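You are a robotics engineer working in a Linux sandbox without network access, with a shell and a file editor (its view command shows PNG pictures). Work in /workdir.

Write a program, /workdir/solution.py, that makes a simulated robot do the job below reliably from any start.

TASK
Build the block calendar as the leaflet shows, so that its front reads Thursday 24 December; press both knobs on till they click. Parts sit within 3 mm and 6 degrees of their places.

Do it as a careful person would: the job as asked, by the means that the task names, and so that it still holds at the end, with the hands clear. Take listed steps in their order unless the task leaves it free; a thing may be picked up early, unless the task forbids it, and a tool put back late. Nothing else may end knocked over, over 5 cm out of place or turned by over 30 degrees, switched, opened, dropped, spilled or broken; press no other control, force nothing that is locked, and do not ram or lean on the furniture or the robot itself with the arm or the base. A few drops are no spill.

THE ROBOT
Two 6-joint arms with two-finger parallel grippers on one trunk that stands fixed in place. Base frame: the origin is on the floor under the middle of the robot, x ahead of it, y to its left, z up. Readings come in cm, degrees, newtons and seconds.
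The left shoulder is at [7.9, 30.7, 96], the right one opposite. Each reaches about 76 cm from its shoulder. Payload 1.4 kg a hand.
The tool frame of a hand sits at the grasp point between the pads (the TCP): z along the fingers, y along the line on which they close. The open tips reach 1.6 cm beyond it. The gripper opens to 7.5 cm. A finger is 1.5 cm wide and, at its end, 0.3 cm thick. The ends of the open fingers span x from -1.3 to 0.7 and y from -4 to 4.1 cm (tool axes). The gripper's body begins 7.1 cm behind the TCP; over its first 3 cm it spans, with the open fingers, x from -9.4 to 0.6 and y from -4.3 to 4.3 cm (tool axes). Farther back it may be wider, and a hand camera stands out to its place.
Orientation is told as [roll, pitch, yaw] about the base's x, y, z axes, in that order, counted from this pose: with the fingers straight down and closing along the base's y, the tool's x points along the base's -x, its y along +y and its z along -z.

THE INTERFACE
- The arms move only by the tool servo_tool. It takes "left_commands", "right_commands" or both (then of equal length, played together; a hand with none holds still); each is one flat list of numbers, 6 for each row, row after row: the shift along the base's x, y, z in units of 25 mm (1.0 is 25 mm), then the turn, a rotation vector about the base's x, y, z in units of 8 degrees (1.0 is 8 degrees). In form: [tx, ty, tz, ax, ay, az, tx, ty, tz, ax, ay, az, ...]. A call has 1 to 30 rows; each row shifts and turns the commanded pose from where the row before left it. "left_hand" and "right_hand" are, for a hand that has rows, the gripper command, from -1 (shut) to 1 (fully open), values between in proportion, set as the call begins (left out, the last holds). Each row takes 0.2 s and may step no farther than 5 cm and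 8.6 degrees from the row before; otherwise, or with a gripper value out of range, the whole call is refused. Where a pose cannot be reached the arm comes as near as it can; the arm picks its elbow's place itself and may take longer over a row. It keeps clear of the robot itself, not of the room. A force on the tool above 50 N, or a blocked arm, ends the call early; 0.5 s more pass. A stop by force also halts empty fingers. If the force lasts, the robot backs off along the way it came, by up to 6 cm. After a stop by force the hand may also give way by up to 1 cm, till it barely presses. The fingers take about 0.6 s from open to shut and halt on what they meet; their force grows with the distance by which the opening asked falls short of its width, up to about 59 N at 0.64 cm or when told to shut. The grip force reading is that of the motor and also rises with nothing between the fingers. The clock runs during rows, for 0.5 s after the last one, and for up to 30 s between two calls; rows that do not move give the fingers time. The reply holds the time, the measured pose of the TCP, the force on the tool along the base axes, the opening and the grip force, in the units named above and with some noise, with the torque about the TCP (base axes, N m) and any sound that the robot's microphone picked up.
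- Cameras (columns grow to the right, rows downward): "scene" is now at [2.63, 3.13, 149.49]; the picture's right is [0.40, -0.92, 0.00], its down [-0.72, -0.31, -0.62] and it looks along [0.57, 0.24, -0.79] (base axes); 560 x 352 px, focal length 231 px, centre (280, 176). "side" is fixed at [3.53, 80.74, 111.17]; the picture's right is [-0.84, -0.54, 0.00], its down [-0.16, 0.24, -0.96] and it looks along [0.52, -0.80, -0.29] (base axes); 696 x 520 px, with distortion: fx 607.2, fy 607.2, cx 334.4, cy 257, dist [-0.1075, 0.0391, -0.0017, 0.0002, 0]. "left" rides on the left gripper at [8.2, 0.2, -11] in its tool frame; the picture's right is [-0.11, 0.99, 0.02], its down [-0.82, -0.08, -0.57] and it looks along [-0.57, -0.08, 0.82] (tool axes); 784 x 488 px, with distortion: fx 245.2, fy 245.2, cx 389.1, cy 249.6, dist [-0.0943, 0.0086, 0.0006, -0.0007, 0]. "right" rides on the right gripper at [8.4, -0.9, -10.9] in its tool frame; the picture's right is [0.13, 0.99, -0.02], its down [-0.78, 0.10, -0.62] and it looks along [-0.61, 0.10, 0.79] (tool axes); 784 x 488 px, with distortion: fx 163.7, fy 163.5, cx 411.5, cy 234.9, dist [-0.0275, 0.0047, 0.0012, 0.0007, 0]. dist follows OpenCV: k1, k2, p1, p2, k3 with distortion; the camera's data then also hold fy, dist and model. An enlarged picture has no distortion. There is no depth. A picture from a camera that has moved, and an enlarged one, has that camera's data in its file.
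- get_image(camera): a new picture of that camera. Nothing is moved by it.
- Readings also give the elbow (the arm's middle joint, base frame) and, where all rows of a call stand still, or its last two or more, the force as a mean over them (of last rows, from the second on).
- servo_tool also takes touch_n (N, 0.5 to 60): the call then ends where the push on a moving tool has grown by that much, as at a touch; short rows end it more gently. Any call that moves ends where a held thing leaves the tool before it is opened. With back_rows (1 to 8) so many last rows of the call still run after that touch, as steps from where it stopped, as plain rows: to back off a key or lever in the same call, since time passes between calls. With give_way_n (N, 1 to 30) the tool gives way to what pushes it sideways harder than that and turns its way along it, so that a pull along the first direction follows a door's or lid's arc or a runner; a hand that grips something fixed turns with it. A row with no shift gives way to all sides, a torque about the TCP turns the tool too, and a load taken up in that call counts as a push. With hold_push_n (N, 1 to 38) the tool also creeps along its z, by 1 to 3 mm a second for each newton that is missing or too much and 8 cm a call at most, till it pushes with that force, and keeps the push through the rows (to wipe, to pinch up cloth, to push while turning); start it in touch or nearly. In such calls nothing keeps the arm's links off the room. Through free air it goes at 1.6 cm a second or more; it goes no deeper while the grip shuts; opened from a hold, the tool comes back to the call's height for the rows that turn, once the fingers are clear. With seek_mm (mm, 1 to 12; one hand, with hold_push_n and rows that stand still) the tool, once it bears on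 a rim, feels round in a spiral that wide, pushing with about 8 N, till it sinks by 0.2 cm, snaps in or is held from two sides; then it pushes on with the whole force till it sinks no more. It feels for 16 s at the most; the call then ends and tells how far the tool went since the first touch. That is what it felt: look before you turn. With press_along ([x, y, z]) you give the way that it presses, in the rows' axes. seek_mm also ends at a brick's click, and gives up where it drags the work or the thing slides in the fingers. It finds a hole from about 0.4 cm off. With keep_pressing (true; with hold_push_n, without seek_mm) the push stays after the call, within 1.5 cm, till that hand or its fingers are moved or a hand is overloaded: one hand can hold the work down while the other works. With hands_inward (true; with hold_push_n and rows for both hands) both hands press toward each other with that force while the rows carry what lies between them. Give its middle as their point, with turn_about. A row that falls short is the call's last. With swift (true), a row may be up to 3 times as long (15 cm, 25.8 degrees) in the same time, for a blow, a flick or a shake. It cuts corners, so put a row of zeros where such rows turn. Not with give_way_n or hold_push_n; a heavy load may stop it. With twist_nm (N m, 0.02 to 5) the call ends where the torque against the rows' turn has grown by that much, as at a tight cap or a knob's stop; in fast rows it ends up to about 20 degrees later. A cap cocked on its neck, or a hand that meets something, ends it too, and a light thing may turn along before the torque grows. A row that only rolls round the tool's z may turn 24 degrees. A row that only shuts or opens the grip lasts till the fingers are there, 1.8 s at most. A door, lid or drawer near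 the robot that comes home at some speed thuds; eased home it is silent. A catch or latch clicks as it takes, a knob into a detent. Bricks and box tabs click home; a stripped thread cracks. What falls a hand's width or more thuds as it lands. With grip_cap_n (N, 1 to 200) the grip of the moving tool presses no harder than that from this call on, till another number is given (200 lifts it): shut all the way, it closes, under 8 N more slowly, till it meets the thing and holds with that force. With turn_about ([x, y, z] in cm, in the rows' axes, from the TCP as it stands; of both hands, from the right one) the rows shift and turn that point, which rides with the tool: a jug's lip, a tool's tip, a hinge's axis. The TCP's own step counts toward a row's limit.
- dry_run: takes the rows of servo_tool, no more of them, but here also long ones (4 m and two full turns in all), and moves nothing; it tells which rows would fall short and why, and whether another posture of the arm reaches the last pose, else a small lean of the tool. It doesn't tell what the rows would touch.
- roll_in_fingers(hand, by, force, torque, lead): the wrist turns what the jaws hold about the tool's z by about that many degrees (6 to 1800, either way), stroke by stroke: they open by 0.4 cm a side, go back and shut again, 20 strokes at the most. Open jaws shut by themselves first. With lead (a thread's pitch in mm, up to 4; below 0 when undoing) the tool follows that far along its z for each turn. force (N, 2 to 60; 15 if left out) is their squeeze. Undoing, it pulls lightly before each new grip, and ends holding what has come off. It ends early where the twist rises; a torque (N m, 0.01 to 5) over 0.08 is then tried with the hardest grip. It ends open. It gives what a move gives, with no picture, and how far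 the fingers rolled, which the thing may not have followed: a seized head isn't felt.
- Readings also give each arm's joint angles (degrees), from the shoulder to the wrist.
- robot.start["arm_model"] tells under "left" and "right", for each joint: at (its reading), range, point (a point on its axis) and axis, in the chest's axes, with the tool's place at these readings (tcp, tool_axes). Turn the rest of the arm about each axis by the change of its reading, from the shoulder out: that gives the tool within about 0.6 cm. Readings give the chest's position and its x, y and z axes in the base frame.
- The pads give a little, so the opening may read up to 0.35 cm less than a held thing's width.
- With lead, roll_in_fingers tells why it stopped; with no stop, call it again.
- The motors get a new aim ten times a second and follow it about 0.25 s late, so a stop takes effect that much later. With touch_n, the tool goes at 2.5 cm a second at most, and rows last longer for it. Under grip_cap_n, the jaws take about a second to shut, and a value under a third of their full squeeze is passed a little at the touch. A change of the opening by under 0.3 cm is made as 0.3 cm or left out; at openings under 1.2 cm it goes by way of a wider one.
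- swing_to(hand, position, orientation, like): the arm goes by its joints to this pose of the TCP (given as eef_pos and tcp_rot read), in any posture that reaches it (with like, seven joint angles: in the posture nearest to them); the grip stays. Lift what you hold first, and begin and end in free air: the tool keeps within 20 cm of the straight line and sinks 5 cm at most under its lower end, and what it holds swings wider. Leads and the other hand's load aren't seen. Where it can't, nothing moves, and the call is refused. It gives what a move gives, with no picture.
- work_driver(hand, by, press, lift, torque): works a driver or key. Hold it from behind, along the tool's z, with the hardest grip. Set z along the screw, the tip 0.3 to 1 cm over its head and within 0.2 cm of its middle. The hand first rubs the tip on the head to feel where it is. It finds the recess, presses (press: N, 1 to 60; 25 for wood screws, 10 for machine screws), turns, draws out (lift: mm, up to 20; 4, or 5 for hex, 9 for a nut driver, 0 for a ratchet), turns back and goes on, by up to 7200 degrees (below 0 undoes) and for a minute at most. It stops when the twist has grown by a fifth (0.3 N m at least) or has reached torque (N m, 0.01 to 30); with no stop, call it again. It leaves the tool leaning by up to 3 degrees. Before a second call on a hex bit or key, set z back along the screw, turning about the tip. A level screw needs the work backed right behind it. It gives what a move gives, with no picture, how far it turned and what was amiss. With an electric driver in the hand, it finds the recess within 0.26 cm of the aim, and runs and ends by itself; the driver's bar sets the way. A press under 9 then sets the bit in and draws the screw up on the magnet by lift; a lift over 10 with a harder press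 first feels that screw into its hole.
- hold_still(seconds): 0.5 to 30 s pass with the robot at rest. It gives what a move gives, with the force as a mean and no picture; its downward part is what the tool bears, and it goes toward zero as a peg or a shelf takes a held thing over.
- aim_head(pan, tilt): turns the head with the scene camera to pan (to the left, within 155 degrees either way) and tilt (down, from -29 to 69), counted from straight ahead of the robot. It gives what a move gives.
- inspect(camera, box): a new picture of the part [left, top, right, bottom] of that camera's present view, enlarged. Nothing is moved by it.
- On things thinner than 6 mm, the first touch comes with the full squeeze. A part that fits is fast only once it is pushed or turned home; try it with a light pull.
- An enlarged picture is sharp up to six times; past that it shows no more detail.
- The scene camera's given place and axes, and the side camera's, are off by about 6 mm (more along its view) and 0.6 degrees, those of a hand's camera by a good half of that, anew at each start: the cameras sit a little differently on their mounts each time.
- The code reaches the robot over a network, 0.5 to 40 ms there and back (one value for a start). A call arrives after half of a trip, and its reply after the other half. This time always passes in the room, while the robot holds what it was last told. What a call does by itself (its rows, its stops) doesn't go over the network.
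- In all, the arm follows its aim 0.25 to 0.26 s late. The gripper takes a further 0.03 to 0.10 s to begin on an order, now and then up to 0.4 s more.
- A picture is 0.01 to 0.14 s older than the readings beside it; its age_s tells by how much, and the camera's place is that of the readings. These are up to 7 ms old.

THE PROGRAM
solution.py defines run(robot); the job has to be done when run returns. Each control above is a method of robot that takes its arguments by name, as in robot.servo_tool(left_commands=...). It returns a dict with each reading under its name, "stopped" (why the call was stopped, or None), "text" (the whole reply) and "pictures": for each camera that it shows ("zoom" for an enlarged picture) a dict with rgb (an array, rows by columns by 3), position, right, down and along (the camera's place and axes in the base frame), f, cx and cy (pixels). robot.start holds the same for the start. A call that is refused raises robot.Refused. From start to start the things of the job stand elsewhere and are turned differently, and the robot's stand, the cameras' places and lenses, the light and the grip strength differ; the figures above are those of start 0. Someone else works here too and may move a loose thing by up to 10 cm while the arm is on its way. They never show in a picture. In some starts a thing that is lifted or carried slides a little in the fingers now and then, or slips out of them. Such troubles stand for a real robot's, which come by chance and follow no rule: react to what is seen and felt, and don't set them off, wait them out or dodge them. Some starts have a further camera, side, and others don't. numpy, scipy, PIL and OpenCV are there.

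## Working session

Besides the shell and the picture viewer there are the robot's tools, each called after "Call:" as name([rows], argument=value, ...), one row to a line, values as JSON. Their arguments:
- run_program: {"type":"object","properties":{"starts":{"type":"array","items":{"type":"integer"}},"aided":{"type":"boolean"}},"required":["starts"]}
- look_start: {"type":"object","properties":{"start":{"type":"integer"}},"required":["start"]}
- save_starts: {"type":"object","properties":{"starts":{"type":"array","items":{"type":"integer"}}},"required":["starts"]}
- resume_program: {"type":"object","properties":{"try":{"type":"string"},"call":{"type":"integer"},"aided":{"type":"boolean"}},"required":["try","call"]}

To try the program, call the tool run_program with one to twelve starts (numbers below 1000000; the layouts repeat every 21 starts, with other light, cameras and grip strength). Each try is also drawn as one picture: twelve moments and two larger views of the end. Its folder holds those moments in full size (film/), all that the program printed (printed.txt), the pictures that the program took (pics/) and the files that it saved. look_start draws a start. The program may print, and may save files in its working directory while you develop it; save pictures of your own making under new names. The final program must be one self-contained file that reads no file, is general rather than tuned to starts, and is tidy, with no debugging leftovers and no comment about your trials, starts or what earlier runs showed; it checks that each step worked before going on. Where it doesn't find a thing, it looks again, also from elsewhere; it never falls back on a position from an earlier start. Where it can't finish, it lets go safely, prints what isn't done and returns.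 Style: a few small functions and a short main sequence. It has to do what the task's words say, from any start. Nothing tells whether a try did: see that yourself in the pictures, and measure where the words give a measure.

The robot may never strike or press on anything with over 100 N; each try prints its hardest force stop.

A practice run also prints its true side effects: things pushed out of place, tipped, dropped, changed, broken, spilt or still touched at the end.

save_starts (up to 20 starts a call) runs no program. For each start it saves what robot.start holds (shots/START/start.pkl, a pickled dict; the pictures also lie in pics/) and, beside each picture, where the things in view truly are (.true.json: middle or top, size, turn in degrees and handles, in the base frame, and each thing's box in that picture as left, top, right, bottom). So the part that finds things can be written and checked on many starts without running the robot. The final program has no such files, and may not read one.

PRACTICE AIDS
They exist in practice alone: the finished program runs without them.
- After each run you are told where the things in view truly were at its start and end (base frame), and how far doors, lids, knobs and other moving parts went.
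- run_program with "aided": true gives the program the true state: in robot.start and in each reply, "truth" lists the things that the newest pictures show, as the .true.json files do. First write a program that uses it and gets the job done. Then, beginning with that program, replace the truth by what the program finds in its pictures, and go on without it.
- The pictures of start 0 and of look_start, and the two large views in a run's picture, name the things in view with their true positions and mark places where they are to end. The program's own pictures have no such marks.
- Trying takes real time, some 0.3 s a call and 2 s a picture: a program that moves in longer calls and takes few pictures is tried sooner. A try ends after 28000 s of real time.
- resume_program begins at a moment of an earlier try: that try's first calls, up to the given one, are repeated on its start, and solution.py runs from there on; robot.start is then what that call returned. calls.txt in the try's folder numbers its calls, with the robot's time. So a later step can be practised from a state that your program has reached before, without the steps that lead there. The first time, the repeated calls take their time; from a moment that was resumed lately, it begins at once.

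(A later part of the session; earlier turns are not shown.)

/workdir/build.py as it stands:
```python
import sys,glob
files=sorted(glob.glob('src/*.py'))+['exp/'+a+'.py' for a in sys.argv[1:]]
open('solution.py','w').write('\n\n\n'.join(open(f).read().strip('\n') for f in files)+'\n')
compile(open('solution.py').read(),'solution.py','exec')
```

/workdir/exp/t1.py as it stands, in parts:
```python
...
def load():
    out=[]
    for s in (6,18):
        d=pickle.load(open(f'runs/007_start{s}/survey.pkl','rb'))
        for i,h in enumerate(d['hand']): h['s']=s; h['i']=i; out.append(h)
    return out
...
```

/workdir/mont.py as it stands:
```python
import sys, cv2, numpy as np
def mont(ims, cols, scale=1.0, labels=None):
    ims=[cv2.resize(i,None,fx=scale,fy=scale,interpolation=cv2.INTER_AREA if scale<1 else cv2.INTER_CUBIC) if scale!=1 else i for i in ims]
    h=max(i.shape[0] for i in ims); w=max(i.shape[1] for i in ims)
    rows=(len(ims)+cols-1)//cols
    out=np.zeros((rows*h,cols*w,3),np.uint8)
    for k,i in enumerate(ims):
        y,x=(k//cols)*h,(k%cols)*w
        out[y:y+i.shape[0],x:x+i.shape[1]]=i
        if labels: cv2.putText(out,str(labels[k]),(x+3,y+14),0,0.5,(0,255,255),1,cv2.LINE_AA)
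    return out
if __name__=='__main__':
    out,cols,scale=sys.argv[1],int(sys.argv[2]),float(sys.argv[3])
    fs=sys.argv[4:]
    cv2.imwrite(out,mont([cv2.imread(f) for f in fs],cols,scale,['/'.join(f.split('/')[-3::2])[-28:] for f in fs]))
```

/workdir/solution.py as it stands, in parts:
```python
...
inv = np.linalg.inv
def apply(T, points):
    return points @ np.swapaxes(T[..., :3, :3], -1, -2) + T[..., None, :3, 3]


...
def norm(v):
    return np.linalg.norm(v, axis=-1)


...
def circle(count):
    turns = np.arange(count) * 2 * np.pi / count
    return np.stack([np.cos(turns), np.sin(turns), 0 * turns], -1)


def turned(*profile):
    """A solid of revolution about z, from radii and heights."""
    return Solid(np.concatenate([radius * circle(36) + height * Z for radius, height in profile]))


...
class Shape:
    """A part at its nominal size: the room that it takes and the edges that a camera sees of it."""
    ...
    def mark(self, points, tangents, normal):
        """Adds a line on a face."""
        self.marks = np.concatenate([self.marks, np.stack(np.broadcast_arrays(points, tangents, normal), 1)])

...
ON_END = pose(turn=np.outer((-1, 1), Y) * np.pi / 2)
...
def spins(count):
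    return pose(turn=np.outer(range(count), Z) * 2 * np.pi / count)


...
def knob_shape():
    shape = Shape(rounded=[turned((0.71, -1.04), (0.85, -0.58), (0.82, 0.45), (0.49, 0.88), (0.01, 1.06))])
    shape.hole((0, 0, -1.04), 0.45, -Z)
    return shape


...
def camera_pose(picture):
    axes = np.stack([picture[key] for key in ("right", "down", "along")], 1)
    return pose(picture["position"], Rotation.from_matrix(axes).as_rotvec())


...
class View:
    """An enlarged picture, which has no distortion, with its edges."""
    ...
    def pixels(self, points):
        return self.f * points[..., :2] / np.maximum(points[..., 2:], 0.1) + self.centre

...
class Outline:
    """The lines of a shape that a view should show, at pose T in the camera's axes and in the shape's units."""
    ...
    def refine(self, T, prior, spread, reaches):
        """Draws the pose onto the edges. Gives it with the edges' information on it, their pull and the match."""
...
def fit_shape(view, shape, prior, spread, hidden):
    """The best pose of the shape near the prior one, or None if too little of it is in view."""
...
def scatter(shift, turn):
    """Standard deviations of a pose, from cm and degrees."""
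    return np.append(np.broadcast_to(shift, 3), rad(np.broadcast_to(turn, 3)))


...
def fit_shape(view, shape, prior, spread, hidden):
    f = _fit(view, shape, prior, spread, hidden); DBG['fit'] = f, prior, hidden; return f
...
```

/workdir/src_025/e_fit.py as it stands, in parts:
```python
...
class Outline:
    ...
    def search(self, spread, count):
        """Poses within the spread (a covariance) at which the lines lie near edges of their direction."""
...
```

```bash
cd /workdir && cat > exp/seatstat.py <<'E'
import glob,re,sys,collections
rows=collections.defaultdict(list)
for f in sorted(sum([glob.glob(f'runs/{p}_start*/log.txt') for p in sys.argv[1:]],[])):
    kind=None;seat=False;cur=[]
    for l in open(f):
        m=re.match(r"> pick \['(.*?)'",l)
        if m: kind=m.group(1)
        if l.startswith('> seat'): seat=True;cur=[]
        elif l.startswith('>'): seat=False
        m=re.match(r"   lower (\S+) in (\d+) calls \[(.*)\]",l)
        if m and seat: cur.append(f"{m.group(1)}({','.join(m.group(3).split())})")
        m=re.match(r"   in place\? (\w+) .*?\[(.*?)\] \[(.*?)\]",l)
        if m and seat: rows[kind].append(f"{f[5:8]}/{f.split('start')[1].split('/')[0]:>3} {' '.join(cur):60s} {m.group(1)[0]} {' '.join(m.group(2).split())} | {' '.join(m.group(3).split())}"); seat=False
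for k,v in rows.items():
    print(k); print('\n'.join(v))
E
python3 exp/seatstat.py 025 026 028 | awk '/^[a-z]/{k=$0} k!="knob" && k!="post"'
```

```text
red cube
025/ 14 -0.08(-0.06,-0.02)                                           T 0.02 0. -0. | -0.1 -0.5 0.1
025/  7 -0.03(0.12,0.04)                                             T 0.01 -0.03 0.05 | 0.2 0.1 0.1
026/  1 0.02(0.07,-0.12)                                             T 0.12 0.01 -0.02 | -0.5 -1.2 0.5
026/ 18 -0.07(-0.06,0.03)                                            T 0.04 -0.1 -0.01 | 0.2 -0.2 -0.
026/ 19 0.05(-0.02,0.14)                                             T 0.03 0.05 -0.05 | 1. -0.4 0.1
026/  3 -0.06(-0.03,-0.04)                                           T 0.05 0.02 0.03 | -0.2 -0.8 0.
026/  5 -0.12(0.2,0.01)                                              T 0.13 -0. -0. | 0. -0.9 0.
026/  6 -0.05(0.14,-0.05)                                            T 0.05 -0.02 0.09 | 0. 0.1 -0.
028/  1 -0.03(0.02,-0.04)                                            T 0.04 0.05 0.01 | 0.1 -0.5 -0.2
028/ 12 -0.08(0.19,0.13)                                             T -0.09 -0. 0.02 | -0.3 1. -0.3
028/ 16 0.34(0.09,-0.27) -0.07(-0.05,0.06)                           T 0.11 -0.06 -0.09 | 0.5 -0.2 0.3
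028/ 19 -0.05(0.12,0.02)                                             T 0. 0.02 -0.06 | 0.8 -0.1 0.8
028/  6 -0.01(0.02,0.07)                                             T 0. 0.04 0.05 | 0.1 0. 0.
green cube
025/ 14 -0.04(0.05,0.)                                               T 0.03 0.03 0.05 | 0.3 0.1 -0.1
025/  7 0.01(0.03,0.01)                                              T -0.07 -0.01 -0. | 0.2 0.3 -0.
026/ 18 -0.02(0.06,0.)                                               T -0.1 0.01 0.09 | -0.2 0.6 0.
026/ 19 0.06(-0.07,-0.05)                                            T -0.03 -0.07 -0.01 | -0.3 0.3 -0.6
026/  3 0.01(-0.05,0.05)                                             T 0.05 -0.01 0.06 | 0.1 -0.1 0.1
026/  5 -0.04(-0.,-0.03)                                             T -0.04 0.04 0.13 | -0.2 0.5 -0.1
026/  6 -0.03(-0.12,0.03)                                            T -0.14 -0.07 0. | -0.1 1.3 -0.3
028/  1 -0.06(-0.04,0.11)                                            T 0.03 0.04 -0.01 | 0.5 -0.7 -0.1
028/ 12 0.25(0.02,-0.12) -0.09(-0.02,0.1)                            F -0.29 -0. 0.05 | -0.2 2.3 0.2
028/ 12 4.14(0.19,0.1) 0.03(0.05,0.03)                               T -0.02 0.03 0.08 | 0. -0.2 0.2
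028/ 16 0.16(-0.06,-0.03)                                            T -0.02 -0.01 0.04 | -0.9 -0.2 0.9
028/ 19 0.03(-0.06,-0.01)                                            T 0.03 -0. -0.07 | 0.4 -0.6 0.1
028/  6 -0.04(0.,-0.02)                                              T -0. 0.02 0.06 | 0.1 -0.2 -0.2
weekday bar
025/ 14 -0.14(0.1,0.11)                                              T -0.12 -0.06 0.04 | 0.1 0.5 0.1
025/  7 -0.10(0.01,-0.)                                              T 0.03 -0.08 0. | 0.2 -0.4 -0.
026/ 18 -0.10(0.18,-0.02)                                            T -0.04 -0.03 -0. | -0.4 0.2 0.1
026/ 19 -0.15(0.04,0.04)                                             T -0.03 -0.02 -0.05 | 0.8 -0.6 -0.2
026/  3 -0.17(0.1,-0.12)                                             T 0. -0.01 0.01 | 0.3 -0.1 -0.
026/  5 -0.02(-0.02,0.07)                                            T 0.04 -0.05 0.02 | -0.6 -0.2 -0.2
026/  6 -0.19(0.1,0.05)                                              T 0.03 -0.05 0. | 0.1 -0.6 -0.1
028/  1 -0.11(0.17,0.16)                                             T -0.05 -0.02 -0.02 | -0.1 0.6 0.2
028/ 12 -0.04(-0.03,-0.24)                                           T 0.12 -0.04 0. | 0.3 0.5 0.1
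028/ 16 0.17(0.21,0.18)                                              T -0.13 0. 0.19 | -0.1 2.6 0.
028/ 19 0.22(0.14,-0.24)                                             T 0.14 -0.06 0.19 | 0.9 -2.4 -0.1
028/  6 -0.23(0.14,0.07)                                             T 0.1 -0.04 -0.02 | 0.5 -0.4 -0.
rail
025/ 14 2.16(0.12,0.05) 2.15(0.05,0.01) 2.09(0.02,0.11) -0.11(-0.04,0.05) T 0.12 0.05 0.18 | 0.1 -0.8 0.3
025/  7 -0.01(0.01,-0.03)                                            T -0.03 -0.03 0.12 | 0.3 0.3 -0.
026/ 18 0.01(0.06,-0.02)                                             T 0.01 0.05 0.14 | -1.2 -0.5 0.1
026/ 19 0.01(-0.04,0.09)                                             T -0.13 0.03 0.13 | 0.2 0.4 0.3
026/  5 0.01(-0.01,-0.12)                                            T 0.08 -0.04 0.05 | -0.7 -0. 0.
026/  6 0.03(0.02,0.11)                                              T 0.05 0.06 0.09 | -0.2 0.3 -0.1
028/  1 0.04(-0.03,0.1)                                              T -0.02 -0.02 0.09 | 0. 0.3 -0.
028/ 12 0.00(0.05,-0.03)                                             T 0.01 0.03 0.08 | -0.2 -0.1 -0.2
028/ 16 -0.01(0.05,0.01)                                             T 0.03 -0.04 0.22 | 0.2 -1.1 -0.2
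028/ 19 0.02(0.05,-0.03)                                             T 0.04 0.04 0.19 | 0.3 1.1 0.2
028/  6 -0.01(-0.06,0.02)                                            T -0. -0.03 0.09 | -0.1 0.1 0.
month bar
025/ 14 -0.01(0.06,-0.02)                                            T 0.01 0.13 -0.01 | 0.3 -0.3 -0.1
025/  7 0.11(0.03,0.03)                                              T -0.01 -0.02 0.11 | -0.4 -0.6 0.1
026/ 18 0.06(0.02,-0.07)                                             T -0.04 0.02 0.04 | -0.3 0.2 -0.1
026/ 19 -0.03(-0.03,0.12)                                            T -0.09 -0.03 0.1 | -0.2 0.9 -0.1
026/  5 0.05(0.05,0.03)                                              T 0.04 0.07 0.16 | 0.6 1.9 -0.
028/  1 0.06(-0.04,0.09)                                             T -0.01 0.06 0.01 | -0.7 -0.4 0.1
028/ 12 0.27(0.06,-0.08) 0.13(-0.01,-0.03)                           T -0.04 0.07 0.2 | 1. -1.7 -0.1
028/ 16 -0.06(-0.05,-0.18)                                           F 0.11 0.14 0.24 | -0.4 1.8 0.1
028/ 16 0.06(-0.04,-0.07)                                            T 0.05 0.04 0.15 | 0.7 -0.8 -0.2
028/ 19 -0.05(-0.03,0.09)                                            T -0.02 0.04 -0.09 | -0.9 0.5 -0.
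028/  6 -0.01(0.01,-0.15)                                            T 0.06 -0.07 0.07 | 0.3 -0.4 -0.2
```

```bash
cd /workdir && grep -n "!!" runs/02[5-8]_start*/log.txt | grep -v snap | cut -c1-330; awk '$1>=30 && $1<=62' runs/028_start16/moves.txt | head -30
```

```text
runs/026_start1/log.txt:30:  !! 60 servo_tool stopped in row 8 (left hand): the held thing left the tool; the commanded pose is now the measured one ['stopped in row 8 (left hand): the held thing left the tool; the commanded pose is now the measured one']
runs/028_start16/log.txt:33:  !! 63 servo_tool stopped in row 5 (right hand): the force on the tool passed its limit at 56 N (the readings are from after the stop); the commanded pose is now the measured one ['stops so far: 1, the hardest at 56 N', 'stopped in row 5 (right hand): the force on the tool passed its limit at 56 N (t
runs/028_start16/log.txt:163:  !! 290 servo_tool stopped in row 6 (right hand): the held thing left the tool; the commanded pose is now the measured one ['stops so far: 1, the hardest at 56 N', 'stopped in row 6 (right hand): the held thing left the tool; the commanded pose is now the measured one']
49 r 2 p [  9.59 -50.39 113.42] F [ 1.3  0.1 -0.4] lead [ 0.3 -0.1  0.  -0.5 -0.  -0. ] w 6.98
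51 r 36 p [46.05 -7.69 81.68] F [-2.9 -1.8  0.4] lead [-0.5 -0.1  0.5 -1.2 -1.6 -1.5] w 6.98
54 r 3 p [45.84 -8.15 78.58] F [ 4.4  2.7 -0.9] lead [-0.2 -1.1  0.3 -0.4 -0.4  0.1] w 6.98
56 r 2 p [46.16 -8.06 77.27] F [-1.8  0.1  1.3] lead [-0.1  1.1  0.6 -0.5  0.5 -0.1] w 6.98
57 r 1 p [45.76 -8.1  76.7 ] F [-5.  -2.6  0.5] lead [ 0.1  0.6 -0.1 -0.1  0.3  0.4] w 6.98
58 r 1 p [45.92 -8.17 76.89] F [-2.7 -1.3 -0.4] lead [-0.1 -0.7 -0.5  0.2  0.3  0.2] w 6.98
60 r 1 p [45.85 -8.04 76.91] F [2.4 0.1 0.1] lead [-0.1 -0.6 -0.2 -0.2  0.3 -0.2] w 6.98
61 r 1 p [45.89 -8.14 76.89] F [-1.8 -0.1  0.2] lead [-0.1 -0.3 -0.4  0.2  0.3 -0. ] w 6.98
62 r 2 p [45.87 -8.06 76.91] F [-2.4 -1.   0.4] lead [-0.1  0.  -0.   0.1  0.1  0. ] w 5.4
```

```bash
cd /workdir && grep -v "^      v\|offset" runs/028_start12/log.txt | awk '/knob/{s=1} s' | cut -c1-210 | grep -v "free_hands\|survey\|peer" | head -90
```

```text
    recognise s knob 2 [ 46.03 -37.65  74.72] up [ 1.  0. -0.]
    recognise s knob 1 [65.28 -3.29 74.72] up [1. 0. 0.]
> plan_plinth [] 1.1s at [50.53 -2.72 75.14] up [-0.  0.  1.] right q [ 31.  65.  52.  60. 105.  78.] tilt 15.0 to [34.6 -5. ] up [0. 0. 1.] yaw -135.0 tilt 15.0
> pick ['plinth'] call 43 t=30
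    recognise r plinth 1 [52.35 -3.21 75.32] up [-0.  0.  1.]
Setback: the fingers missed the plinth
> plan_plinth [] 1.1s at [50.71 -2.61 75.19] up [-0.  0.  1.] right q [ 31.  66.  51.  60. 105.  78.] tilt 15.0 to [34.6 -5. ] up [0. 0. 1.] yaw -135.0 tilt 15.0
> pick ['plinth'] call 80 t=61
> put_down ['right'] call 93 t=75
   lower -0.03 in 6 calls [0.1  0.04]
   in hand [0.23 1.36 2.01] low -0.02
> plan_part ['post'] 0.8s at [66.46 24.44 78.35] up [0. 0. 1.] left q [ 6. 61. 60. 22. 92.  3.] tilt 37.0 to [ 31.4 -21.4] up [0. 0. 1.] yaw 30.0 tilt 38.0
> pick ['post'] call 131 t=106
> put_down ['left'] call 146 t=120
   lower 0.02 in 8 calls [ 0.32 -0.29]
   in hand [0.6  0.01 1.67] low 0.11
> plan_part ['post'] 0.5s at [ 31.72 -21.58  78.33] up [0. 0. 1.] right q [ 19.  17. 129.  27.  89. -11.] tilt 8.0 home
> pick ['post'] call 162 t=138
> seat ['right'] call 177 t=158
   lower 0.02 in 9 calls [ 0.06 -0.13]
   in hand [ 0.11 -0.01  1.51] low 1.23
   in place? True post [ 0.02 -0.02  0.06] [ 0.2  0.2 -0.2]
> plan_part ['post'] 0.5s at [42.39 15.41 78.2 ] up [ 0. -0.  1.] left q [ 25.  45.  85.  50.  90. -26.] tilt 0.0 home
> pick ['post'] call 229 t=197
> seat ['left'] call 241 t=210
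   lower 1.31 in 5 calls [ 0.1  -0.05]
   lower -0.05 in 10 calls [-0.04 -0.09]
   in hand [0.15 0.01 1.55] low 1.19
   in place? True post [ 0.02 -0.04  0.08] [ 0.1 -0.6 -0.1]
> plan_part ['red cube'] 3.5s at [52.4   9.28 76.4 ] up [-0. -1.  0.] left q [ 24.  61.  56.  55.  77. -59.] tilt 15.0 to [43.8 26.2] up [ 0.   -0.45  0.89] yaw -30.0 tilt 64.0
> pick ['red cube'] call 311 t=273
    recognise l red cube 1 NOT FOUND
Setback: the red cube does not lie as it did
    recognise s red cube 1 [50.44 14.57 76.41] up [-0. -1.  0.]
> plan_part ['red cube'] 3.5s at [50.44 14.57 76.41] up [-0. -1.  0.] left q [ 21.  55.  67.  54.  83. -61.] tilt 7.0 to [36.6 25. ] up [ 0.   -0.45  0.89] yaw -30.0 tilt 63.0
> pick ['red cube'] call 347 t=302
> put_down ['left'] call 360 t=317
   lower -0.05 in 5 calls [0.12 0.29]
   in hand [0.18 0.01 2.37] low 0.12
> plan_part ['red cube'] 0.8s at [35.68 22.75 76.43] up [0. 0. 1.] left q [ 17.  30. 114.  36.  90. -24.] tilt 0.0 home
> pick ['red cube'] call 373 t=334
> seat ['left'] call 385 t=346
   lower -0.08 in 5 calls [0.19 0.13]
   in hand [ 0.17 -0.    2.11] low 2.28
   in place? True red cube [-0.09 -0.    0.02] [-0.3  1.  -0.3]
> plan_part ['green cube'] 4.4s at [ 42.52 -21.22  76.51] up [0. 0. 1.] right q [ 14.  31. 112.  23.  94.  14.] tilt 15.0 to [32.6  9. ] up [0. 0. 1.] yaw 60.0 tilt 15.0
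> pick ['green cube'] call 430 t=388
> put_down ['right'] call 442 t=402
   lower 0.01 in 6 calls [0.05 0.06]
   in hand [ 0.08 -0.    2.01] low 0.09
> plan_part ['green cube'] 0.5s at [32.76  8.99 76.52] up [-0. -0.  1.] left q [ 45.  31. 113.  37.  90. -75.] tilt 0.0 home
> pick ['green cube'] call 455 t=415
> seat ['left'] call 472 t=434
   lower 0.25 in 14 calls [ 0.02 -0.12]
   lower -0.09 in 19 calls [-0.02  0.1 ]
   in hand [0.14 0.   3.68] low 2.22
   in place? False green cube [-0.29 -0.    0.05] [-0.2  2.3  0.2]
> plan_part ['green cube'] 0.7s at [34.45 -6.99 78.8 ] up [-0.04 -0.    1.  ] right q [ 39.  30. 106.  34.  89.  -7.] tilt 10.0 home
> pick ['green cube'] call 543 t=493
> seat ['right'] call 558 t=513
   lower 4.14 in 4 calls [0.19 0.1 ]
   lower 0.03 in 15 calls [0.05 0.03]
   in hand [ 0.08 -0.02  1.94] low 2.35
   in place? True green cube [-0.02  0.03  0.08] [ 0.  -0.2  0.2]
> plan_part ['weekday bar'] 0.5s at [ 49.21 -26.5   75.43] up [-0. -0.  1.] right q [-1. 49. 83. 48. 90. 76.] tilt 0.0 home
> pick ['weekday bar'] call 616 t=559
> seat ['right'] call 629 t=571
   lower -0.04 in 4 calls [-0.03 -0.24]
   in hand [0.14 0.   1.78] low 0.5
   in place? True weekday bar [ 0.12 -0.04  0.  ] [0.3 0.5 0.1]
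> plan_part ['rail'] 0.5s at [ 60.48 -34.07  75.11] up [0. 0. 1.] right q [ -6.  65.  53.  44.  76. -38.] tilt 23.0 home
> pick ['rail'] call 664 t=604
> seat ['right'] call 676 t=617
   lower 0.00 in 10 calls [ 0.05 -0.03]
   in hand [0.13 0.   1.19] low 6.78
   in place? True rail [0.01 0.03 0.08] [-0.2 -0.1 -0.2]
    recognise r knob 1 [ 45.76 -37.48  75.21] up [ 1.    0.   -0.01]
> plan_part ['knob'] 1.8s at [ 45.76 -37.48  75.21] up [ 1.    0.   -0.01] right q [-18.  30. 136. -27.  69. -23.] tilt 45.0 to [ 43.4 -22.6] up [ 0.26 -0.    0.97] yaw -90.0 tilt 30.0
> pick ['knob'] call 720 t=657
> put_down ['right'] call 739 t=672
   lower 0.70 in 3 calls [-0.12 -0.06]
   in hand [ 0.62 -0.04  0.84] low 0.77
> plan_part ['knob'] 0.6s at [ 43.27 -22.95  75.39] up [-0.03  0.01  1.  ] right q [  9.  39. 102.  30.  90.  10.] tilt 8.0 home
> pick ['knob'] call 749 t=685
    recognise r knob 1 NOT FOUND
Setback: the knob does not lie as it did
    recognise s knob 1 [ 43.5  -23.03  75.22] up [ 1.  0. -0.]
    recognise r knob 1 NOT FOUND
    recognise r knob 4 NOT FOUND
    recognise l knob 4 NOT FOUND
```

```bash
cd /workdir && grep -v "^      v\|offset" runs/028_start12/log.txt | awk '/call 749/{s=1} s' | cut -c1-210 | grep -v "free_hands\|survey\|peer" | head -70; awk '$1>=720 && $1<=749' runs/028_start12/moves.txt;  awk '$1>=62 && $1<=68' runs/028_start16/moves.txt
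```

```text
> pick ['knob'] call 749 t=685
    recognise r knob 1 NOT FOUND
Setback: the knob does not lie as it did
    recognise s knob 1 [ 43.5  -23.03  75.22] up [ 1.  0. -0.]
    recognise r knob 1 NOT FOUND
    recognise r knob 4 NOT FOUND
    recognise l knob 4 NOT FOUND
    recognise r knob 5 NOT FOUND
    recognise l knob 0 NOT FOUND
    recognise r knob 1 [ 43.29 -22.97  75.21] up [ 1.  0. -0.]
> plan_part ['knob'] 2.0s at [ 43.29 -22.97  75.21] up [ 1.  0. -0.] right q [ -2.  30. 131.  -8.  52. -51.] tilt 45.0 to [ 43.4 -22.6] up [ 0.26 -0.    0.97] yaw -90.0 tilt 30.0
> pick ['knob'] call 817 t=762
> put_down ['right'] call 830 t=774
   lower -0.33 in 7 calls [ 0.22 -0.06]
   in hand [ 0.15 -0.04  1.17] low -0.23
> plan_part ['knob'] 0.5s at [ 43.1  -22.65  75.38] up [-0.01  0.01  1.  ] right q [ 10.  39. 102.  31.  91.  10.] tilt 8.0 home
> pick ['knob'] call 846 t=791
Setback: the fingers missed the knob
    recognise s knob 1 [ 43.11 -22.97  75.2 ] up [ 1. -0. -0.]
    recognise r knob 1 [ 43.01 -22.87  75.2 ] up [1.   0.   0.03]
> plan_part ['knob'] 1.6s at [ 43.01 -22.87  75.2 ] up [1.   0.   0.03] left q [ 50.  77.  38.  28.  66. -28.] tilt 44.0 to [34.6 16.6] up [ 0.26 -0.    0.97] yaw 30.0 tilt 30.0
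> pick ['knob'] call 886 t=821
> put_down ['left'] call 902 t=841
   lower -0.06 in 5 calls [ 0.1  -0.12]
   in hand [0.13 0.01 1.15] low 0.07
> plan_part ['knob'] 0.5s at [35.29 16.82 75.36] up [ 0.02 -0.01  1.  ] left q [ 25.  30. 119.  22.  90.  -5.] tilt 9.0 home
> pick ['knob'] call 916 t=858
> seat ['left'] call 929 t=868
   lower 0.13 in 7 calls [-0.04  0.08]
  !! 958 servo_tool None ['heard: snap']
   in hand [0.08 0.01 1.12] low 8.03
   in place? True knob [ 0.06  0.08 -0.04] [-0.  0. -0.]
    recognise r knob 1 [65.65 -3.03 75.34] up [-0.01  0.01  1.  ]
> plan_part ['knob'] 1.5s at [65.65 -3.03 75.34] up [-0.01  0.01  1.  ] right q [23. 72. 50. 14. 84. -5.] tilt 45.0 to [ 43.4 -22.6] up [-0.13 -0.04  0.99] yaw -15.0 tilt 37.0
> pick ['knob'] call 984 t=930
Setback: the fingers missed the knob
    recognise s knob 1 [66.15 -3.17 75.16] up [ 1.  0. -0.]
    recognise r knob 1 NOT FOUND
    recognise r knob 2 NOT FOUND
    recognise l knob 4 NOT FOUND
    recognise r knob 4 NOT FOUND
    recognise l knob 0 NOT FOUND
    recognise r knob 0 NOT FOUND
Setback: the knob is nowhere to be seen
    recognise s knob 1 [66.12 -3.17 75.18] up [ 1.  0. -0.]
    recognise r knob 1 [65.77 -2.99 75.18] up [ 1.    0.   -0.01]
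> plan_part ['knob'] 1.7s at [65.77 -2.99 75.18] up [ 1.    0.   -0.01] left q [29. 84. 25. 25. 89. -1.] tilt 46.0 to [31.8  7.4] up [ 0.26 -0.    0.97] yaw 60.0 tilt 30.0
> pick ['knob'] call 1085 t=1031
    recognise l knob 1 NOT FOUND
Setback: the knob does not lie as it did
    recognise s knob 1 [66.14 -3.17 75.22] up [ 1.  0. -0.]
    recognise r knob 1 [66.11 -3.19 75.22] up [ 1.   -0.    0.01]
> plan_part ['knob'] 1.7s at [66.11 -3.19 75.22] up [ 1.   -0.    0.01] right q [23. 73. 49. 14. 82. -8.] tilt 45.0 to [ 43.4 -22.6] up [1. 0. 0.] yaw 90.0 tilt 45.0
> pick ['knob'] call 1121 t=1070
> put_down ['right'] call 1134 t=1082
   lower -0.14 in 5 calls [0.22 0.  ]
   in hand [ 0.15 -0.1   1.14] low -0.06
> plan_part ['knob'] 1.7s at [ 43.52 -22.46  75.24] up [ 1. -0. -0.] right q [ -3.  42. 106.  35.  45. -93.] tilt 45.0 to [ 43.4 -22.6] up [0.26 0.   0.97] yaw -90.0 tilt 30.0
> pick ['knob'] call 1146 t=1097
> put_down ['right'] call 1159 t=1110
   lower -0.07 in 6 calls [0.05 0.03]
   in hand [-0.03  0.02  1.08] low 0.04
> plan_part ['knob'] 0.5s at [ 43.43 -23.17  75.43] up [0.02 0.01 1.  ] right q [10. 46. 90. 44. 91. 10.] tilt 1.0 home
> pick ['knob'] call 1173 t=1125
> seat ['right'] call 1188 t=1135
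   lower 0.17 in 7 calls [-0.07 -0.02]
  !! 1211 servo_tool None ['heard: snap']
   in hand [0.22 0.01 1.25] low 8.02
   in place? True knob [-0.04 -0.03 -0.01] [ 0.6  0.  -0. ]
> plan_part ['month bar'] 1.3s at [54.54 24.65 75.38] up [ 0. -1.  0.] left q [ 1. 61. 61. 59. 90. 84.] tilt 0.0 to [33.8 10.2] up [ 0.   -0.47  0.88] yaw 180.0 tilt 62.0
721 r 2 p [ 43.23 -36.68  83.  ] F [-2.   0.7 -1.1] lead [ 0.1 -0.1  0.  -0.2 -0.   0.3] w 3.25
722 r 11 p [ 44.96 -37.8   80.57] F [ 3.1 -0.1  0.5] lead [-0.2  0.7  0.6 -0.7 -0.5  0.2] w 3.25
724 r 3 p [ 45.   -37.66  78.09] F [ 0.6 -0.3  1.6] lead [ 0.1  0.9  0.3 -0.4  0.6  0.2] w 3.25
726 r 2 p [ 44.84 -37.66  76.09] F [-4.1  2.   3.6] lead [ 0.   0.9 -0.4 -1.  -0.2 -0.5] w 3.25
727 r 1 p [ 44.88 -37.62  76.09] F [-3.1  0.   2.9] lead [ 0.1  0.6 -0.  -1.1  0.3 -0.5] w 3.22
729 r 1 p [ 44.81 -37.73  76.09] F [-1.9  1.7  4.3] lead [-0.2  0.9  0.  -1.1 -0.6 -0.9] w 3.25
730 r 1 p [ 44.86 -37.6   76.09] F [-5.4  1.1  4.9] lead [-0.   0.9 -0.2 -1.3 -0.5 -0.5] w 3.22
731 r 1 p [ 44.82 -37.75  76.1 ] F [-4.9  0.3  6.5] lead [-0.1  0.9  0.1 -1.2 -0.3 -0.2] w 3.22
732 r 1 p [ 44.85 -37.63  76.05] F [-6.3  0.3 10.3] lead [ 0.1  0.8 -0.2 -0.9  0.2  0.2] w 3.22
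733 r 1 p [ 44.87 -37.64  76.07] F [-9.7  2.2  9.4] lead [-0.1  0.5 -0.4 -0.9  0.2 -0.1] w 3.22
734 r 1 p [ 44.86 -37.73  76.08] F [-6.6  1.   8.7] lead [-0.   0.6 -0.4 -0.7 -0.1 -0.4] w 3.22
735 r 1 p [ 44.88 -37.64  76.09] F [-10.2   1.7   8.4] lead [ 0.1  0.7 -0.5 -0.8  0.  -0.3] w 3.22
736 r 2 p [ 46.13 -38.21  76.85] F [-3.6  1.2 -0.4] lead [ 0.2 -0.2  0.   3.9 -0.2  0. ] w 1.58
737 r 8 p [ 47.57 -38.71  81.69] F [ 1.4  0.4 -3. ] lead [ 0.  -2.3  0.2  4.7 -0.1  0.4] w 1.58
738 r 3 p [ 46.23 -38.17  81.41] F [ 2.8 -0.5 -2.4] lead [-0.2 -0.8  0.3  1.1 -0.4  0.5] w 1.58
740 r 23 p [ 43.42 -23.48  80.75] F [-4.4 -0.1  1.3] lead [ 0.2  1.1 -0.3 -0.1 -0.5  0.4] w 1.58
742 r 4 p [ 43.33 -23.52  76.79] F [-0.6  1.   1.7] lead [ 0.1  0.9 -0.1  0.2  0.4  0.4] w 1.58
743 r 1 p [ 43.35 -23.5   76.76] F [-7.3  0.1  5.6] lead [ 0.2  1.5 -0.8 -0.7  0.3  0. ] w 1.58
744 r 1 p [ 43.36 -23.49  76.77] F [-4.1  0.1  5.3] lead [ 0.2  1.8 -0.7 -1.2  0.4  0.1] w 1.58
745 r 1 p [ 43.32 -23.56  76.84] F [-1.4  0.3  1.4] lead [ 0.1  0.1 -0.  -0.2 -0.   0. ] w 1.58
746 r 2 p [ 43.33 -23.56  76.83] F [-0.8 -0.3  0.5] lead [-0. -0.  0.  0.  0. -0.] w 2.98
747 r 6 p [ 43.43 -24.38  78.44] F [ 0.9  1.1 -2.5] lead [-0.2 -1.3 -0.2  0.6  0.2 -0.5] w 2.98
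748 r 4 p [ 43.4  -24.38  81.78] F [-0.1  0.1 -1.8] lead [ 0.  -0.9 -0.7  0.9  0.   0.1] w 2.98
62 r 2 p [45.87 -8.06 76.91] F [-2.4 -1.   0.4] lead [-0.1  0.  -0.   0.1  0.1  0. ] w 5.4
63 r 8 p [46.17 -7.89 78.83] F [-0.2  0.6  0.7] lead [-0.1 -2.7 -3.2  6.2 -0.2  0. ] w 5.47
66 r 5 p [46.19 -7.92 82.36] F [-2.2 -1.3 -2.3] lead [ 0.1 -1.9 -1.1  0.5 -0.   0.1] w 5.4
67 r 14 p [ 36.09 -29.61  82.42] F [1.  0.1 1.6] lead [-0.4  1.7  0.1 -0.6  0.2  0.1] w 5.4
```

```bash
cd /workdir && rm -f tmp/*.png; ls runs/028_start12 | grep "v07[0-5]" | tr '\n' ' '; ls runs/028_start12/film; sed -n '725,738p' runs/028_start12/calls.txt | cut -c1-200; python3 mont.py tmp/a.png 3 0.6 runs/028_start12/v0719.jpg runs/028_start12/v0723.jpg runs/028_start12/v0728.jpg runs/028_start12/v0739.jpg runs/028_start12/v0741.jpg runs/028_start12/v0749.jpg
```

```text
v0704.jpg v0705.jpg v0706.jpg v0707.jpg v0708.jpg v0709.jpg v0710.jpg v0711.jpg v0712.jpg v0713.jpg v0714.jpg v0715.jpg v0716.jpg v0720.jpg v0723.jpg v0725.jpg v0728.jpg v0739.jpg v0741.jpg v0749.jpg v0752.jpg v0753.jpg v0759.jpg 00_0s.png
01_32s.png
02_84s.png
03_135s.png
04_226s.png
05_321s.png
06_497s.png
07_682s.png
08_841s.png
09_989s.png
10_1221s.png
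11_1362s.png
725 699.3 s inspect
726 700.3 s servo_tool
727 701.0 s servo_tool
728 701.1 s inspect
729 701.9 s servo_tool
730 702.6 s servo_tool
731 703.4 s servo_tool
732 704.1 s servo_tool
733 704.9 s servo_tool
734 705.6 s servo_tool
735 706.4 s servo_tool
736 707.4 s servo_tool
737 709.6 s servo_tool
738 710.7 s servo_tool[ WARN:0@0.006] global loadsave.cpp:275 findDecoder imread_('runs/028_start12/v0719.jpg'): can't open/read file: check file path/integrity
Traceback (most recent call last):
  File "/workdir/mont.py", line 15, in <module>
    cv2.imwrite(out,mont([cv2.imread(f) for f in fs],cols,scale,['/'.join(f.split('/')[-3::2])[-28:] for f in fs]))
                    ~~~~^^^^^^^^^^^^^^^^^^^^^^^^^^^^^^^^^^^^^^^^^^^^^^^^^^^^^^^^^^^^^^^^^^^^^^^^^^^^^^^^^^^^^^^^^^
  File "/workdir/mont.py", line 3, in mont
    ims=[cv2.resize(i,None,fx=scale,fy=scale,interpolation=cv2.INTER_AREA if scale<1 else cv2.INTER_CUBIC) if scale!=1 else i for i in ims]
         ~~~~~~~~~~^^^^^^^^^^^^^^^^^^^^^^^^^^^^^^^^^^^^^^^^^^^^^^^^^^^^^^^^^^^^^^^^^^^^^^^^^^^^^^^^^^^^^^^
cv2.error: OpenCV(4.12.0) /io/opencv/modules/imgproc/src/resize.cpp:4208: error: (-215:Assertion failed) !ssize.empty() in function 'resize'
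```

View /workdir/tmp/a.png

```text
The path /workdir/tmp/a.png does not exist. Please provide a valid path.
```

```bash
cd /workdir && rm -f tmp/*.png; R=runs/028_start12; python3 mont.py tmp/a.png 3 0.6 $R/v0723.jpg $R/v0725.jpg $R/v0728.jpg $R/v0739.jpg $R/v0741.jpg $R/v0749.jpg; grep "v07[2-5]" $R/log.txt | cut -c1-130
```

```text
(no output)
```

View /workdir/tmp/a.png

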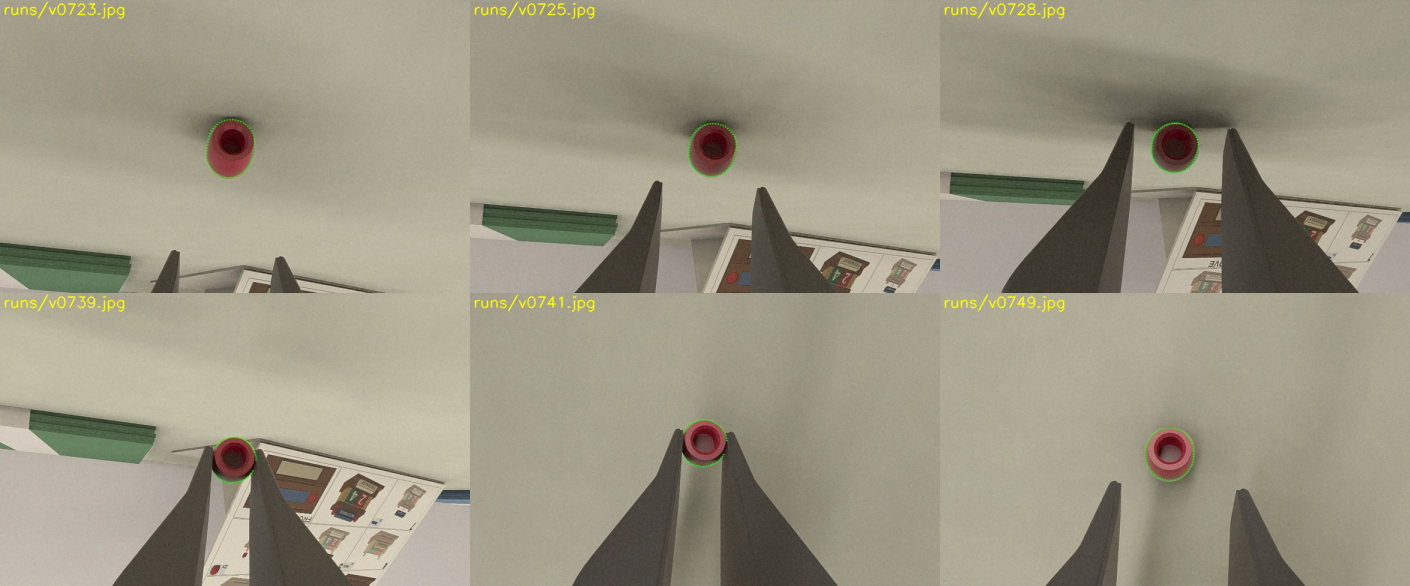

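```bash
cd /workdir && rm -f tmp/*.png; R=runs/028_start12; grep -B1 "recognise [lr] knob" $R/log.txt | grep -v "^--" | cut -c1-120 | head -40; ls $R/pics | tail -3; cat $R/pics/$(ls $R/pics | grep json | tail -1) | head -c 600
```

```text
      v720 r knob        True m0.79 sh1.00 chi0 [ 0.    0.06 -0.08] [-0.6 -1.6  1.3]
    recognise r knob 1 [ 45.76 -37.48  75.21] up [ 1.    0.   -0.01]
      v752 r knob        False m0.59 sh1.00 chi1 [0.11 0.17 0.14] [-0.2 -0.6 -0.5]
    recognise r knob 1 NOT FOUND
> peer [] call 779 t=703
    recognise r knob 1 NOT FOUND
> peer [] call 782 t=708
    recognise r knob 4 NOT FOUND
> peer [] call 789 t=715
    recognise l knob 4 NOT FOUND
> peer [] call 798 t=727
    recognise r knob 5 NOT FOUND
      v811 l month bar   True m0.93 sh1.00 chi2 [ 0.54 -0.17 -0.3 ] [-0.   0.2  0.3]
    recognise l knob 0 NOT FOUND
      v817 r knob        True m0.84 sh1.00 chi0 [-0.09  0.13 -0.06] [-0.4 -1.2  1.3]
    recognise r knob 1 [ 43.29 -22.97  75.21] up [ 1.  0. -0.]
      v886 r knob        True m0.85 sh1.00 chi4 [0.08 0.34 0.58] [ 0.6 -9.9  7.7]
    recognise r knob 1 [ 43.01 -22.87  75.2 ] up [1.   0.   0.03]
      v984 r knob        True m0.71 sh1.00 chi0 [ 0.01  0.02 -0.11] [ 1.2 -0.7 -0.1]
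    recognise r knob 1 [65.65 -3.03 75.34] up [-0.01  0.01  1.  ]
      v1025 r post holder True m0.86 sh0.59 chi1 [0.24 0.19 0.01] [-0.2  0.2  0.4]
    recognise r knob 1 NOT FOUND
> peer [] call 1026 t=961
    recognise r knob 2 NOT FOUND
> peer [] call 1031 t=966
    recognise l knob 4 NOT FOUND
> peer [] call 1040 t=979
    recognise r knob 4 NOT FOUND
      v1052 l month bar   True m0.93 sh1.00 chi1 [ 0.32 -0.08 -0.2 ] [-0.1  0.1  0.2]
    recognise l knob 0 NOT FOUND
> peer [] call 1053 t=999
    recognise r knob 0 NOT FOUND
      v1085 r knob        True m0.74 sh1.00 chi0 [0.07 0.11 0.04] [-1.5  0.7  0.3]
    recognise r knob 1 [65.77 -2.99 75.18] up [ 1.    0.   -0.01]
      v1091 l knob        False m0.72 sh1.00 chi18 [1.   0.45 0.87] [1.6 1.1 0.2]
    recognise l knob 1 NOT FOUND
      v1121 r knob        True m0.74 sh1.00 chi0 [-0.02  0.04 -0.06] [-0.3  0.7 -0.2]
    recognise r knob 1 [66.11 -3.19 75.22] up [ 1.   -0.    0.01]
996_zoom.png
999_zoom.json
999_zoom.png
{"position": [32.93, 4.6, 93.98], "right": [0.7699, 0.6361, -0.0517], "down": [0.399, -0.4164, 0.817], "along": [0.4981, -0.6496, -0.5744], "f": 551.3, "cx": 599.8, "cy": 439.6, "age_s": 0.048}
```

```bash
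cd /workdir && rm -f tmp/*.png; cat > exp/k1.py <<'E'
import glob,re,json,cv2,numpy as np,pickle,os
from scipy import ndimage
items=[]
for f in sorted(glob.glob('runs/02[5-9]_start*/log.txt')):
    d=os.path.dirname(f); L=open(f).read().split('\n')
    calls=[l.split() for l in open(d+'/calls.txt')]
    insp=[int(c[0]) for c in calls if len(c)>3 and c[3]=='inspect']
    pics=sorted(glob.glob(d+'/pics/*_zoom.png'),key=lambda p:int(os.path.basename(p).split('_')[0]))
    nums=[int(os.path.basename(p).split('_')[0]) for p in pics]
    if d.endswith('028_start12'): print(insp[:5],nums[:5],len(insp),len(nums))
    for i,l in enumerate(L):
        if re.match(r"    recognise [lr] knob 1",l):
            j=i
            while not L[j].startswith('>'): j-=1
            if not L[j].startswith('> peer'): continue
            k=i
            while not re.search(r'call (\d+)',L[k]): k+=1
            n=int(re.search(r'call (\d+)',L[k]).group(1))
            if n in insp and len(insp)==len(pics): items.append((d,n,pics[insp.index(n)],l))
print(len(items)); tiles=[]
for d,n,p,l in items:
    im=cv2.imread(p); r=im[...,2].astype(float)/(im[...,1]+8.); lab,c=ndimage.label(ndimage.binary_opening(r>1.7,np.ones((5,5))))
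    if not c: continue
    cs=ndimage.center_of_mass(lab>0,lab,range(1,c+1)); y,x=min(cs,key=lambda c:np.hypot(c[0]-im.shape[0]/2,c[1]-im.shape[1]/2))
    t=cv2.resize(cv2.getRectSubPix(im,(120,120),(x,y)),None,fx=1.6,fy=1.6,interpolation=cv2.INTER_CUBIC); t=(255*(t/255)**.7).astype(np.uint8)
    cv2.putText(t,f"{d.split('start')[1]}:{n}{' NF' if 'NOT' in l else ''}",(2,12),0,.45,(0,255,255)); tiles.append(t)
while len(tiles)%8: tiles.append(0*tiles[0])
cv2.imwrite('tmp/a.png',np.vstack([np.hstack(tiles[i:i+8]) for i in range(0,len(tiles),8)]))
pickle.dump(items,open('data/knobviews.pkl','wb'))
E
python3 exp/k1.py
```

```text
[4, 5, 12, 13, 14] [4, 5, 14, 15, 16] 575 575
34
```

View /workdir/tmp/a.png

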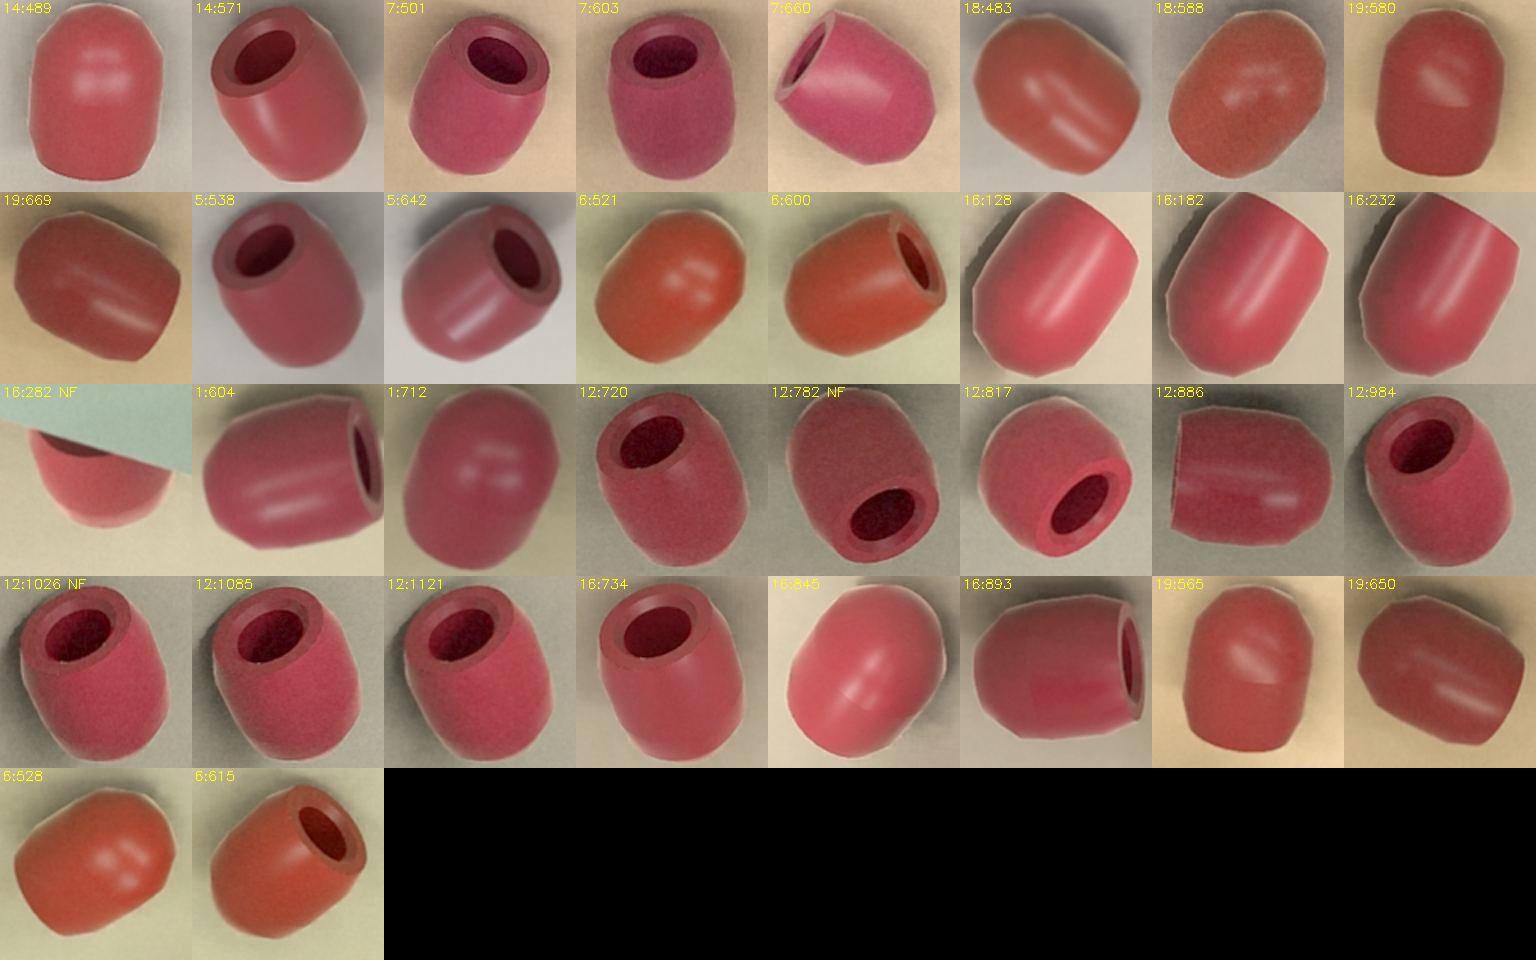

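```bash
cd /workdir && rm -f tmp/*.png; python3 build.py && cp solution.py tmp/sol.py && cat > exp/k2.py <<'E'
import sys,json,pickle; sys.path.insert(0,'tmp')
from sol import *
np.set_printoptions(precision=3,suppress=True,linewidth=200)
items=pickle.load(open('data/knobviews.pkl','rb'))
def knob(p):
    s=Shape(rounded=[turned((p[0],p[1]),(0.85,p[2]),(p[3],p[4]),(p[5],p[6]),(0.01,p[7]))])
    s.mark(p[9]*Z+p[8]*circle(32),np.cross(Z,circle(32)),-Z); return s
P0=np.array([.71,-1.04,-.58,.82,.45,.49,.88,1.06,.43,-.94])
none=lambda p:np.zeros(len(p),bool)
V=[]
for d,n,p,l in items:
    if n==282: continue
    pic=json.load(open(p[:-3]+'json')); im=pic['rgb']=cv2.imread(p)[...,::-1]
    r=im[...,0].astype(float)/(im[...,1]+8.); lab,c=ndimage.label(ndimage.binary_opening(r>1.5,np.ones((5,5))))
    cs=ndimage.center_of_mass(lab>0,lab,range(1,c+1)); k=np.argmin([np.hypot(c[0]-im.shape[0]/2,c[1]-im.shape[1]/2) for c in cs]); y,x=cs[k]
    v=View(pic); area=ndimage.binary_fill_holes(lab==k+1).sum(); ray=np.array([(x-v.centre[0])/v.f,(y-v.centre[1])/v.f,1])
    z=v.f*np.sqrt(2.85*norm(ray)/area); R=inv(camera_pose(pic)); R[:3,3]=ray*z
    S=np.diag(scatter((.2,.2,.2),8)**2); S[:3,:3]+=np.outer(ray,ray)*1.5**2
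    fits=[fit_shape(v,knob(P0),R@s@ON_END[0],S,none) for s in spins(16)]
    f=max(fits,key=lambda f:f.match); V.append([v,f.T,S,f"{d.split('start')[1]}:{n}",(x,y)])
def score(p,update=False,shape=None):
    s=shape or knob(p); out=[]
    for e in V:
        f=Outline(e[0],s,e[1],none).refine(e[1],e[1],e[2],(4,3,2,2)); f=Outline(e[0],s,f.T,none).refine(f.T,e[1],e[2],(3,2,2)); out.append(f.match)
        if update: e[1]=f.T
    return np.array(out)
print('old',score(None,shape=knob_shape()).round(2)); p=P0.copy(); best=score(p,True).mean()
for step in (.04,.02,.02,.01,.01):
    for i in range(len(p)):
        for sg in (1,-1):
            q=p.copy(); q[i]+=sg*step; s=score(q).mean()
            if s>best: p,best=q,s; score(p,True); break
    print(p,best)
m=score(p); print(m.round(2)); tiles=[]
for (v,T,S,name,(x,y)),mm in zip(V,m):
    t=cv2.resize(cv2.getRectSubPix(v.rgb[...,::-1].copy(),(120,120),(x,y)),None,fx=1.5,fy=1.5,interpolation=cv2.INTER_CUBIC)
    for u in v.pixels(apply(T,Outline(v,knob(p),T,none).points)): cv2.circle(t,tuple(int(a*8) for a in (u-(x,y))*1.5+89.5),6,(0,255,0),-1,cv2.LINE_AA,3)
    cv2.putText(t,f"{name} {mm:.2f}",(2,12),0,.45,(0,255,255)); tiles.append(t)
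cv2.imwrite('tmp/a.png',np.vstack([np.hstack(tiles[i:i+8]) for i in range(8,32,8)]))
E
python3 exp/k2.py
```

```text
old [0.95 0.8  0.82 0.81 0.91 0.94 0.92 0.96 0.94 0.78 0.79 0.94 0.86 0.87 0.93 0.95 0.91 0.91 0.79 0.83 0.86 0.92 0.87 0.85 0.87 0.85 0.79 0.92 0.89 0.96 0.93 0.95 0.84]
[ 0.71 -1.04 -0.54  0.82  0.45  0.49  0.88  1.06  0.43 -0.94] 0.9021461009540886
[ 0.73 -1.02 -0.56  0.82  0.45  0.49  0.88  1.06  0.45 -0.92] 0.910321596848411
[ 0.73 -1.02 -0.56  0.82  0.45  0.49  0.88  1.06  0.45 -0.92] 0.910321596848411
[ 0.73 -1.03 -0.56  0.82  0.45  0.5   0.88  1.06  0.45 -0.92] 0.9119376841338838
[ 0.73 -1.03 -0.56  0.82  0.45  0.5   0.88  1.06  0.45 -0.92] 0.9119376841338838
[0.96 0.87 0.9  0.89 0.91 0.94 0.92 0.95 0.95 0.87 0.88 0.95 0.92 0.88 0.94 0.95 0.92 0.91 0.9  0.85 0.89 0.91 0.9  0.89 0.9  0.91 0.87 0.92 0.9  0.95 0.94 0.95 0.93]
```

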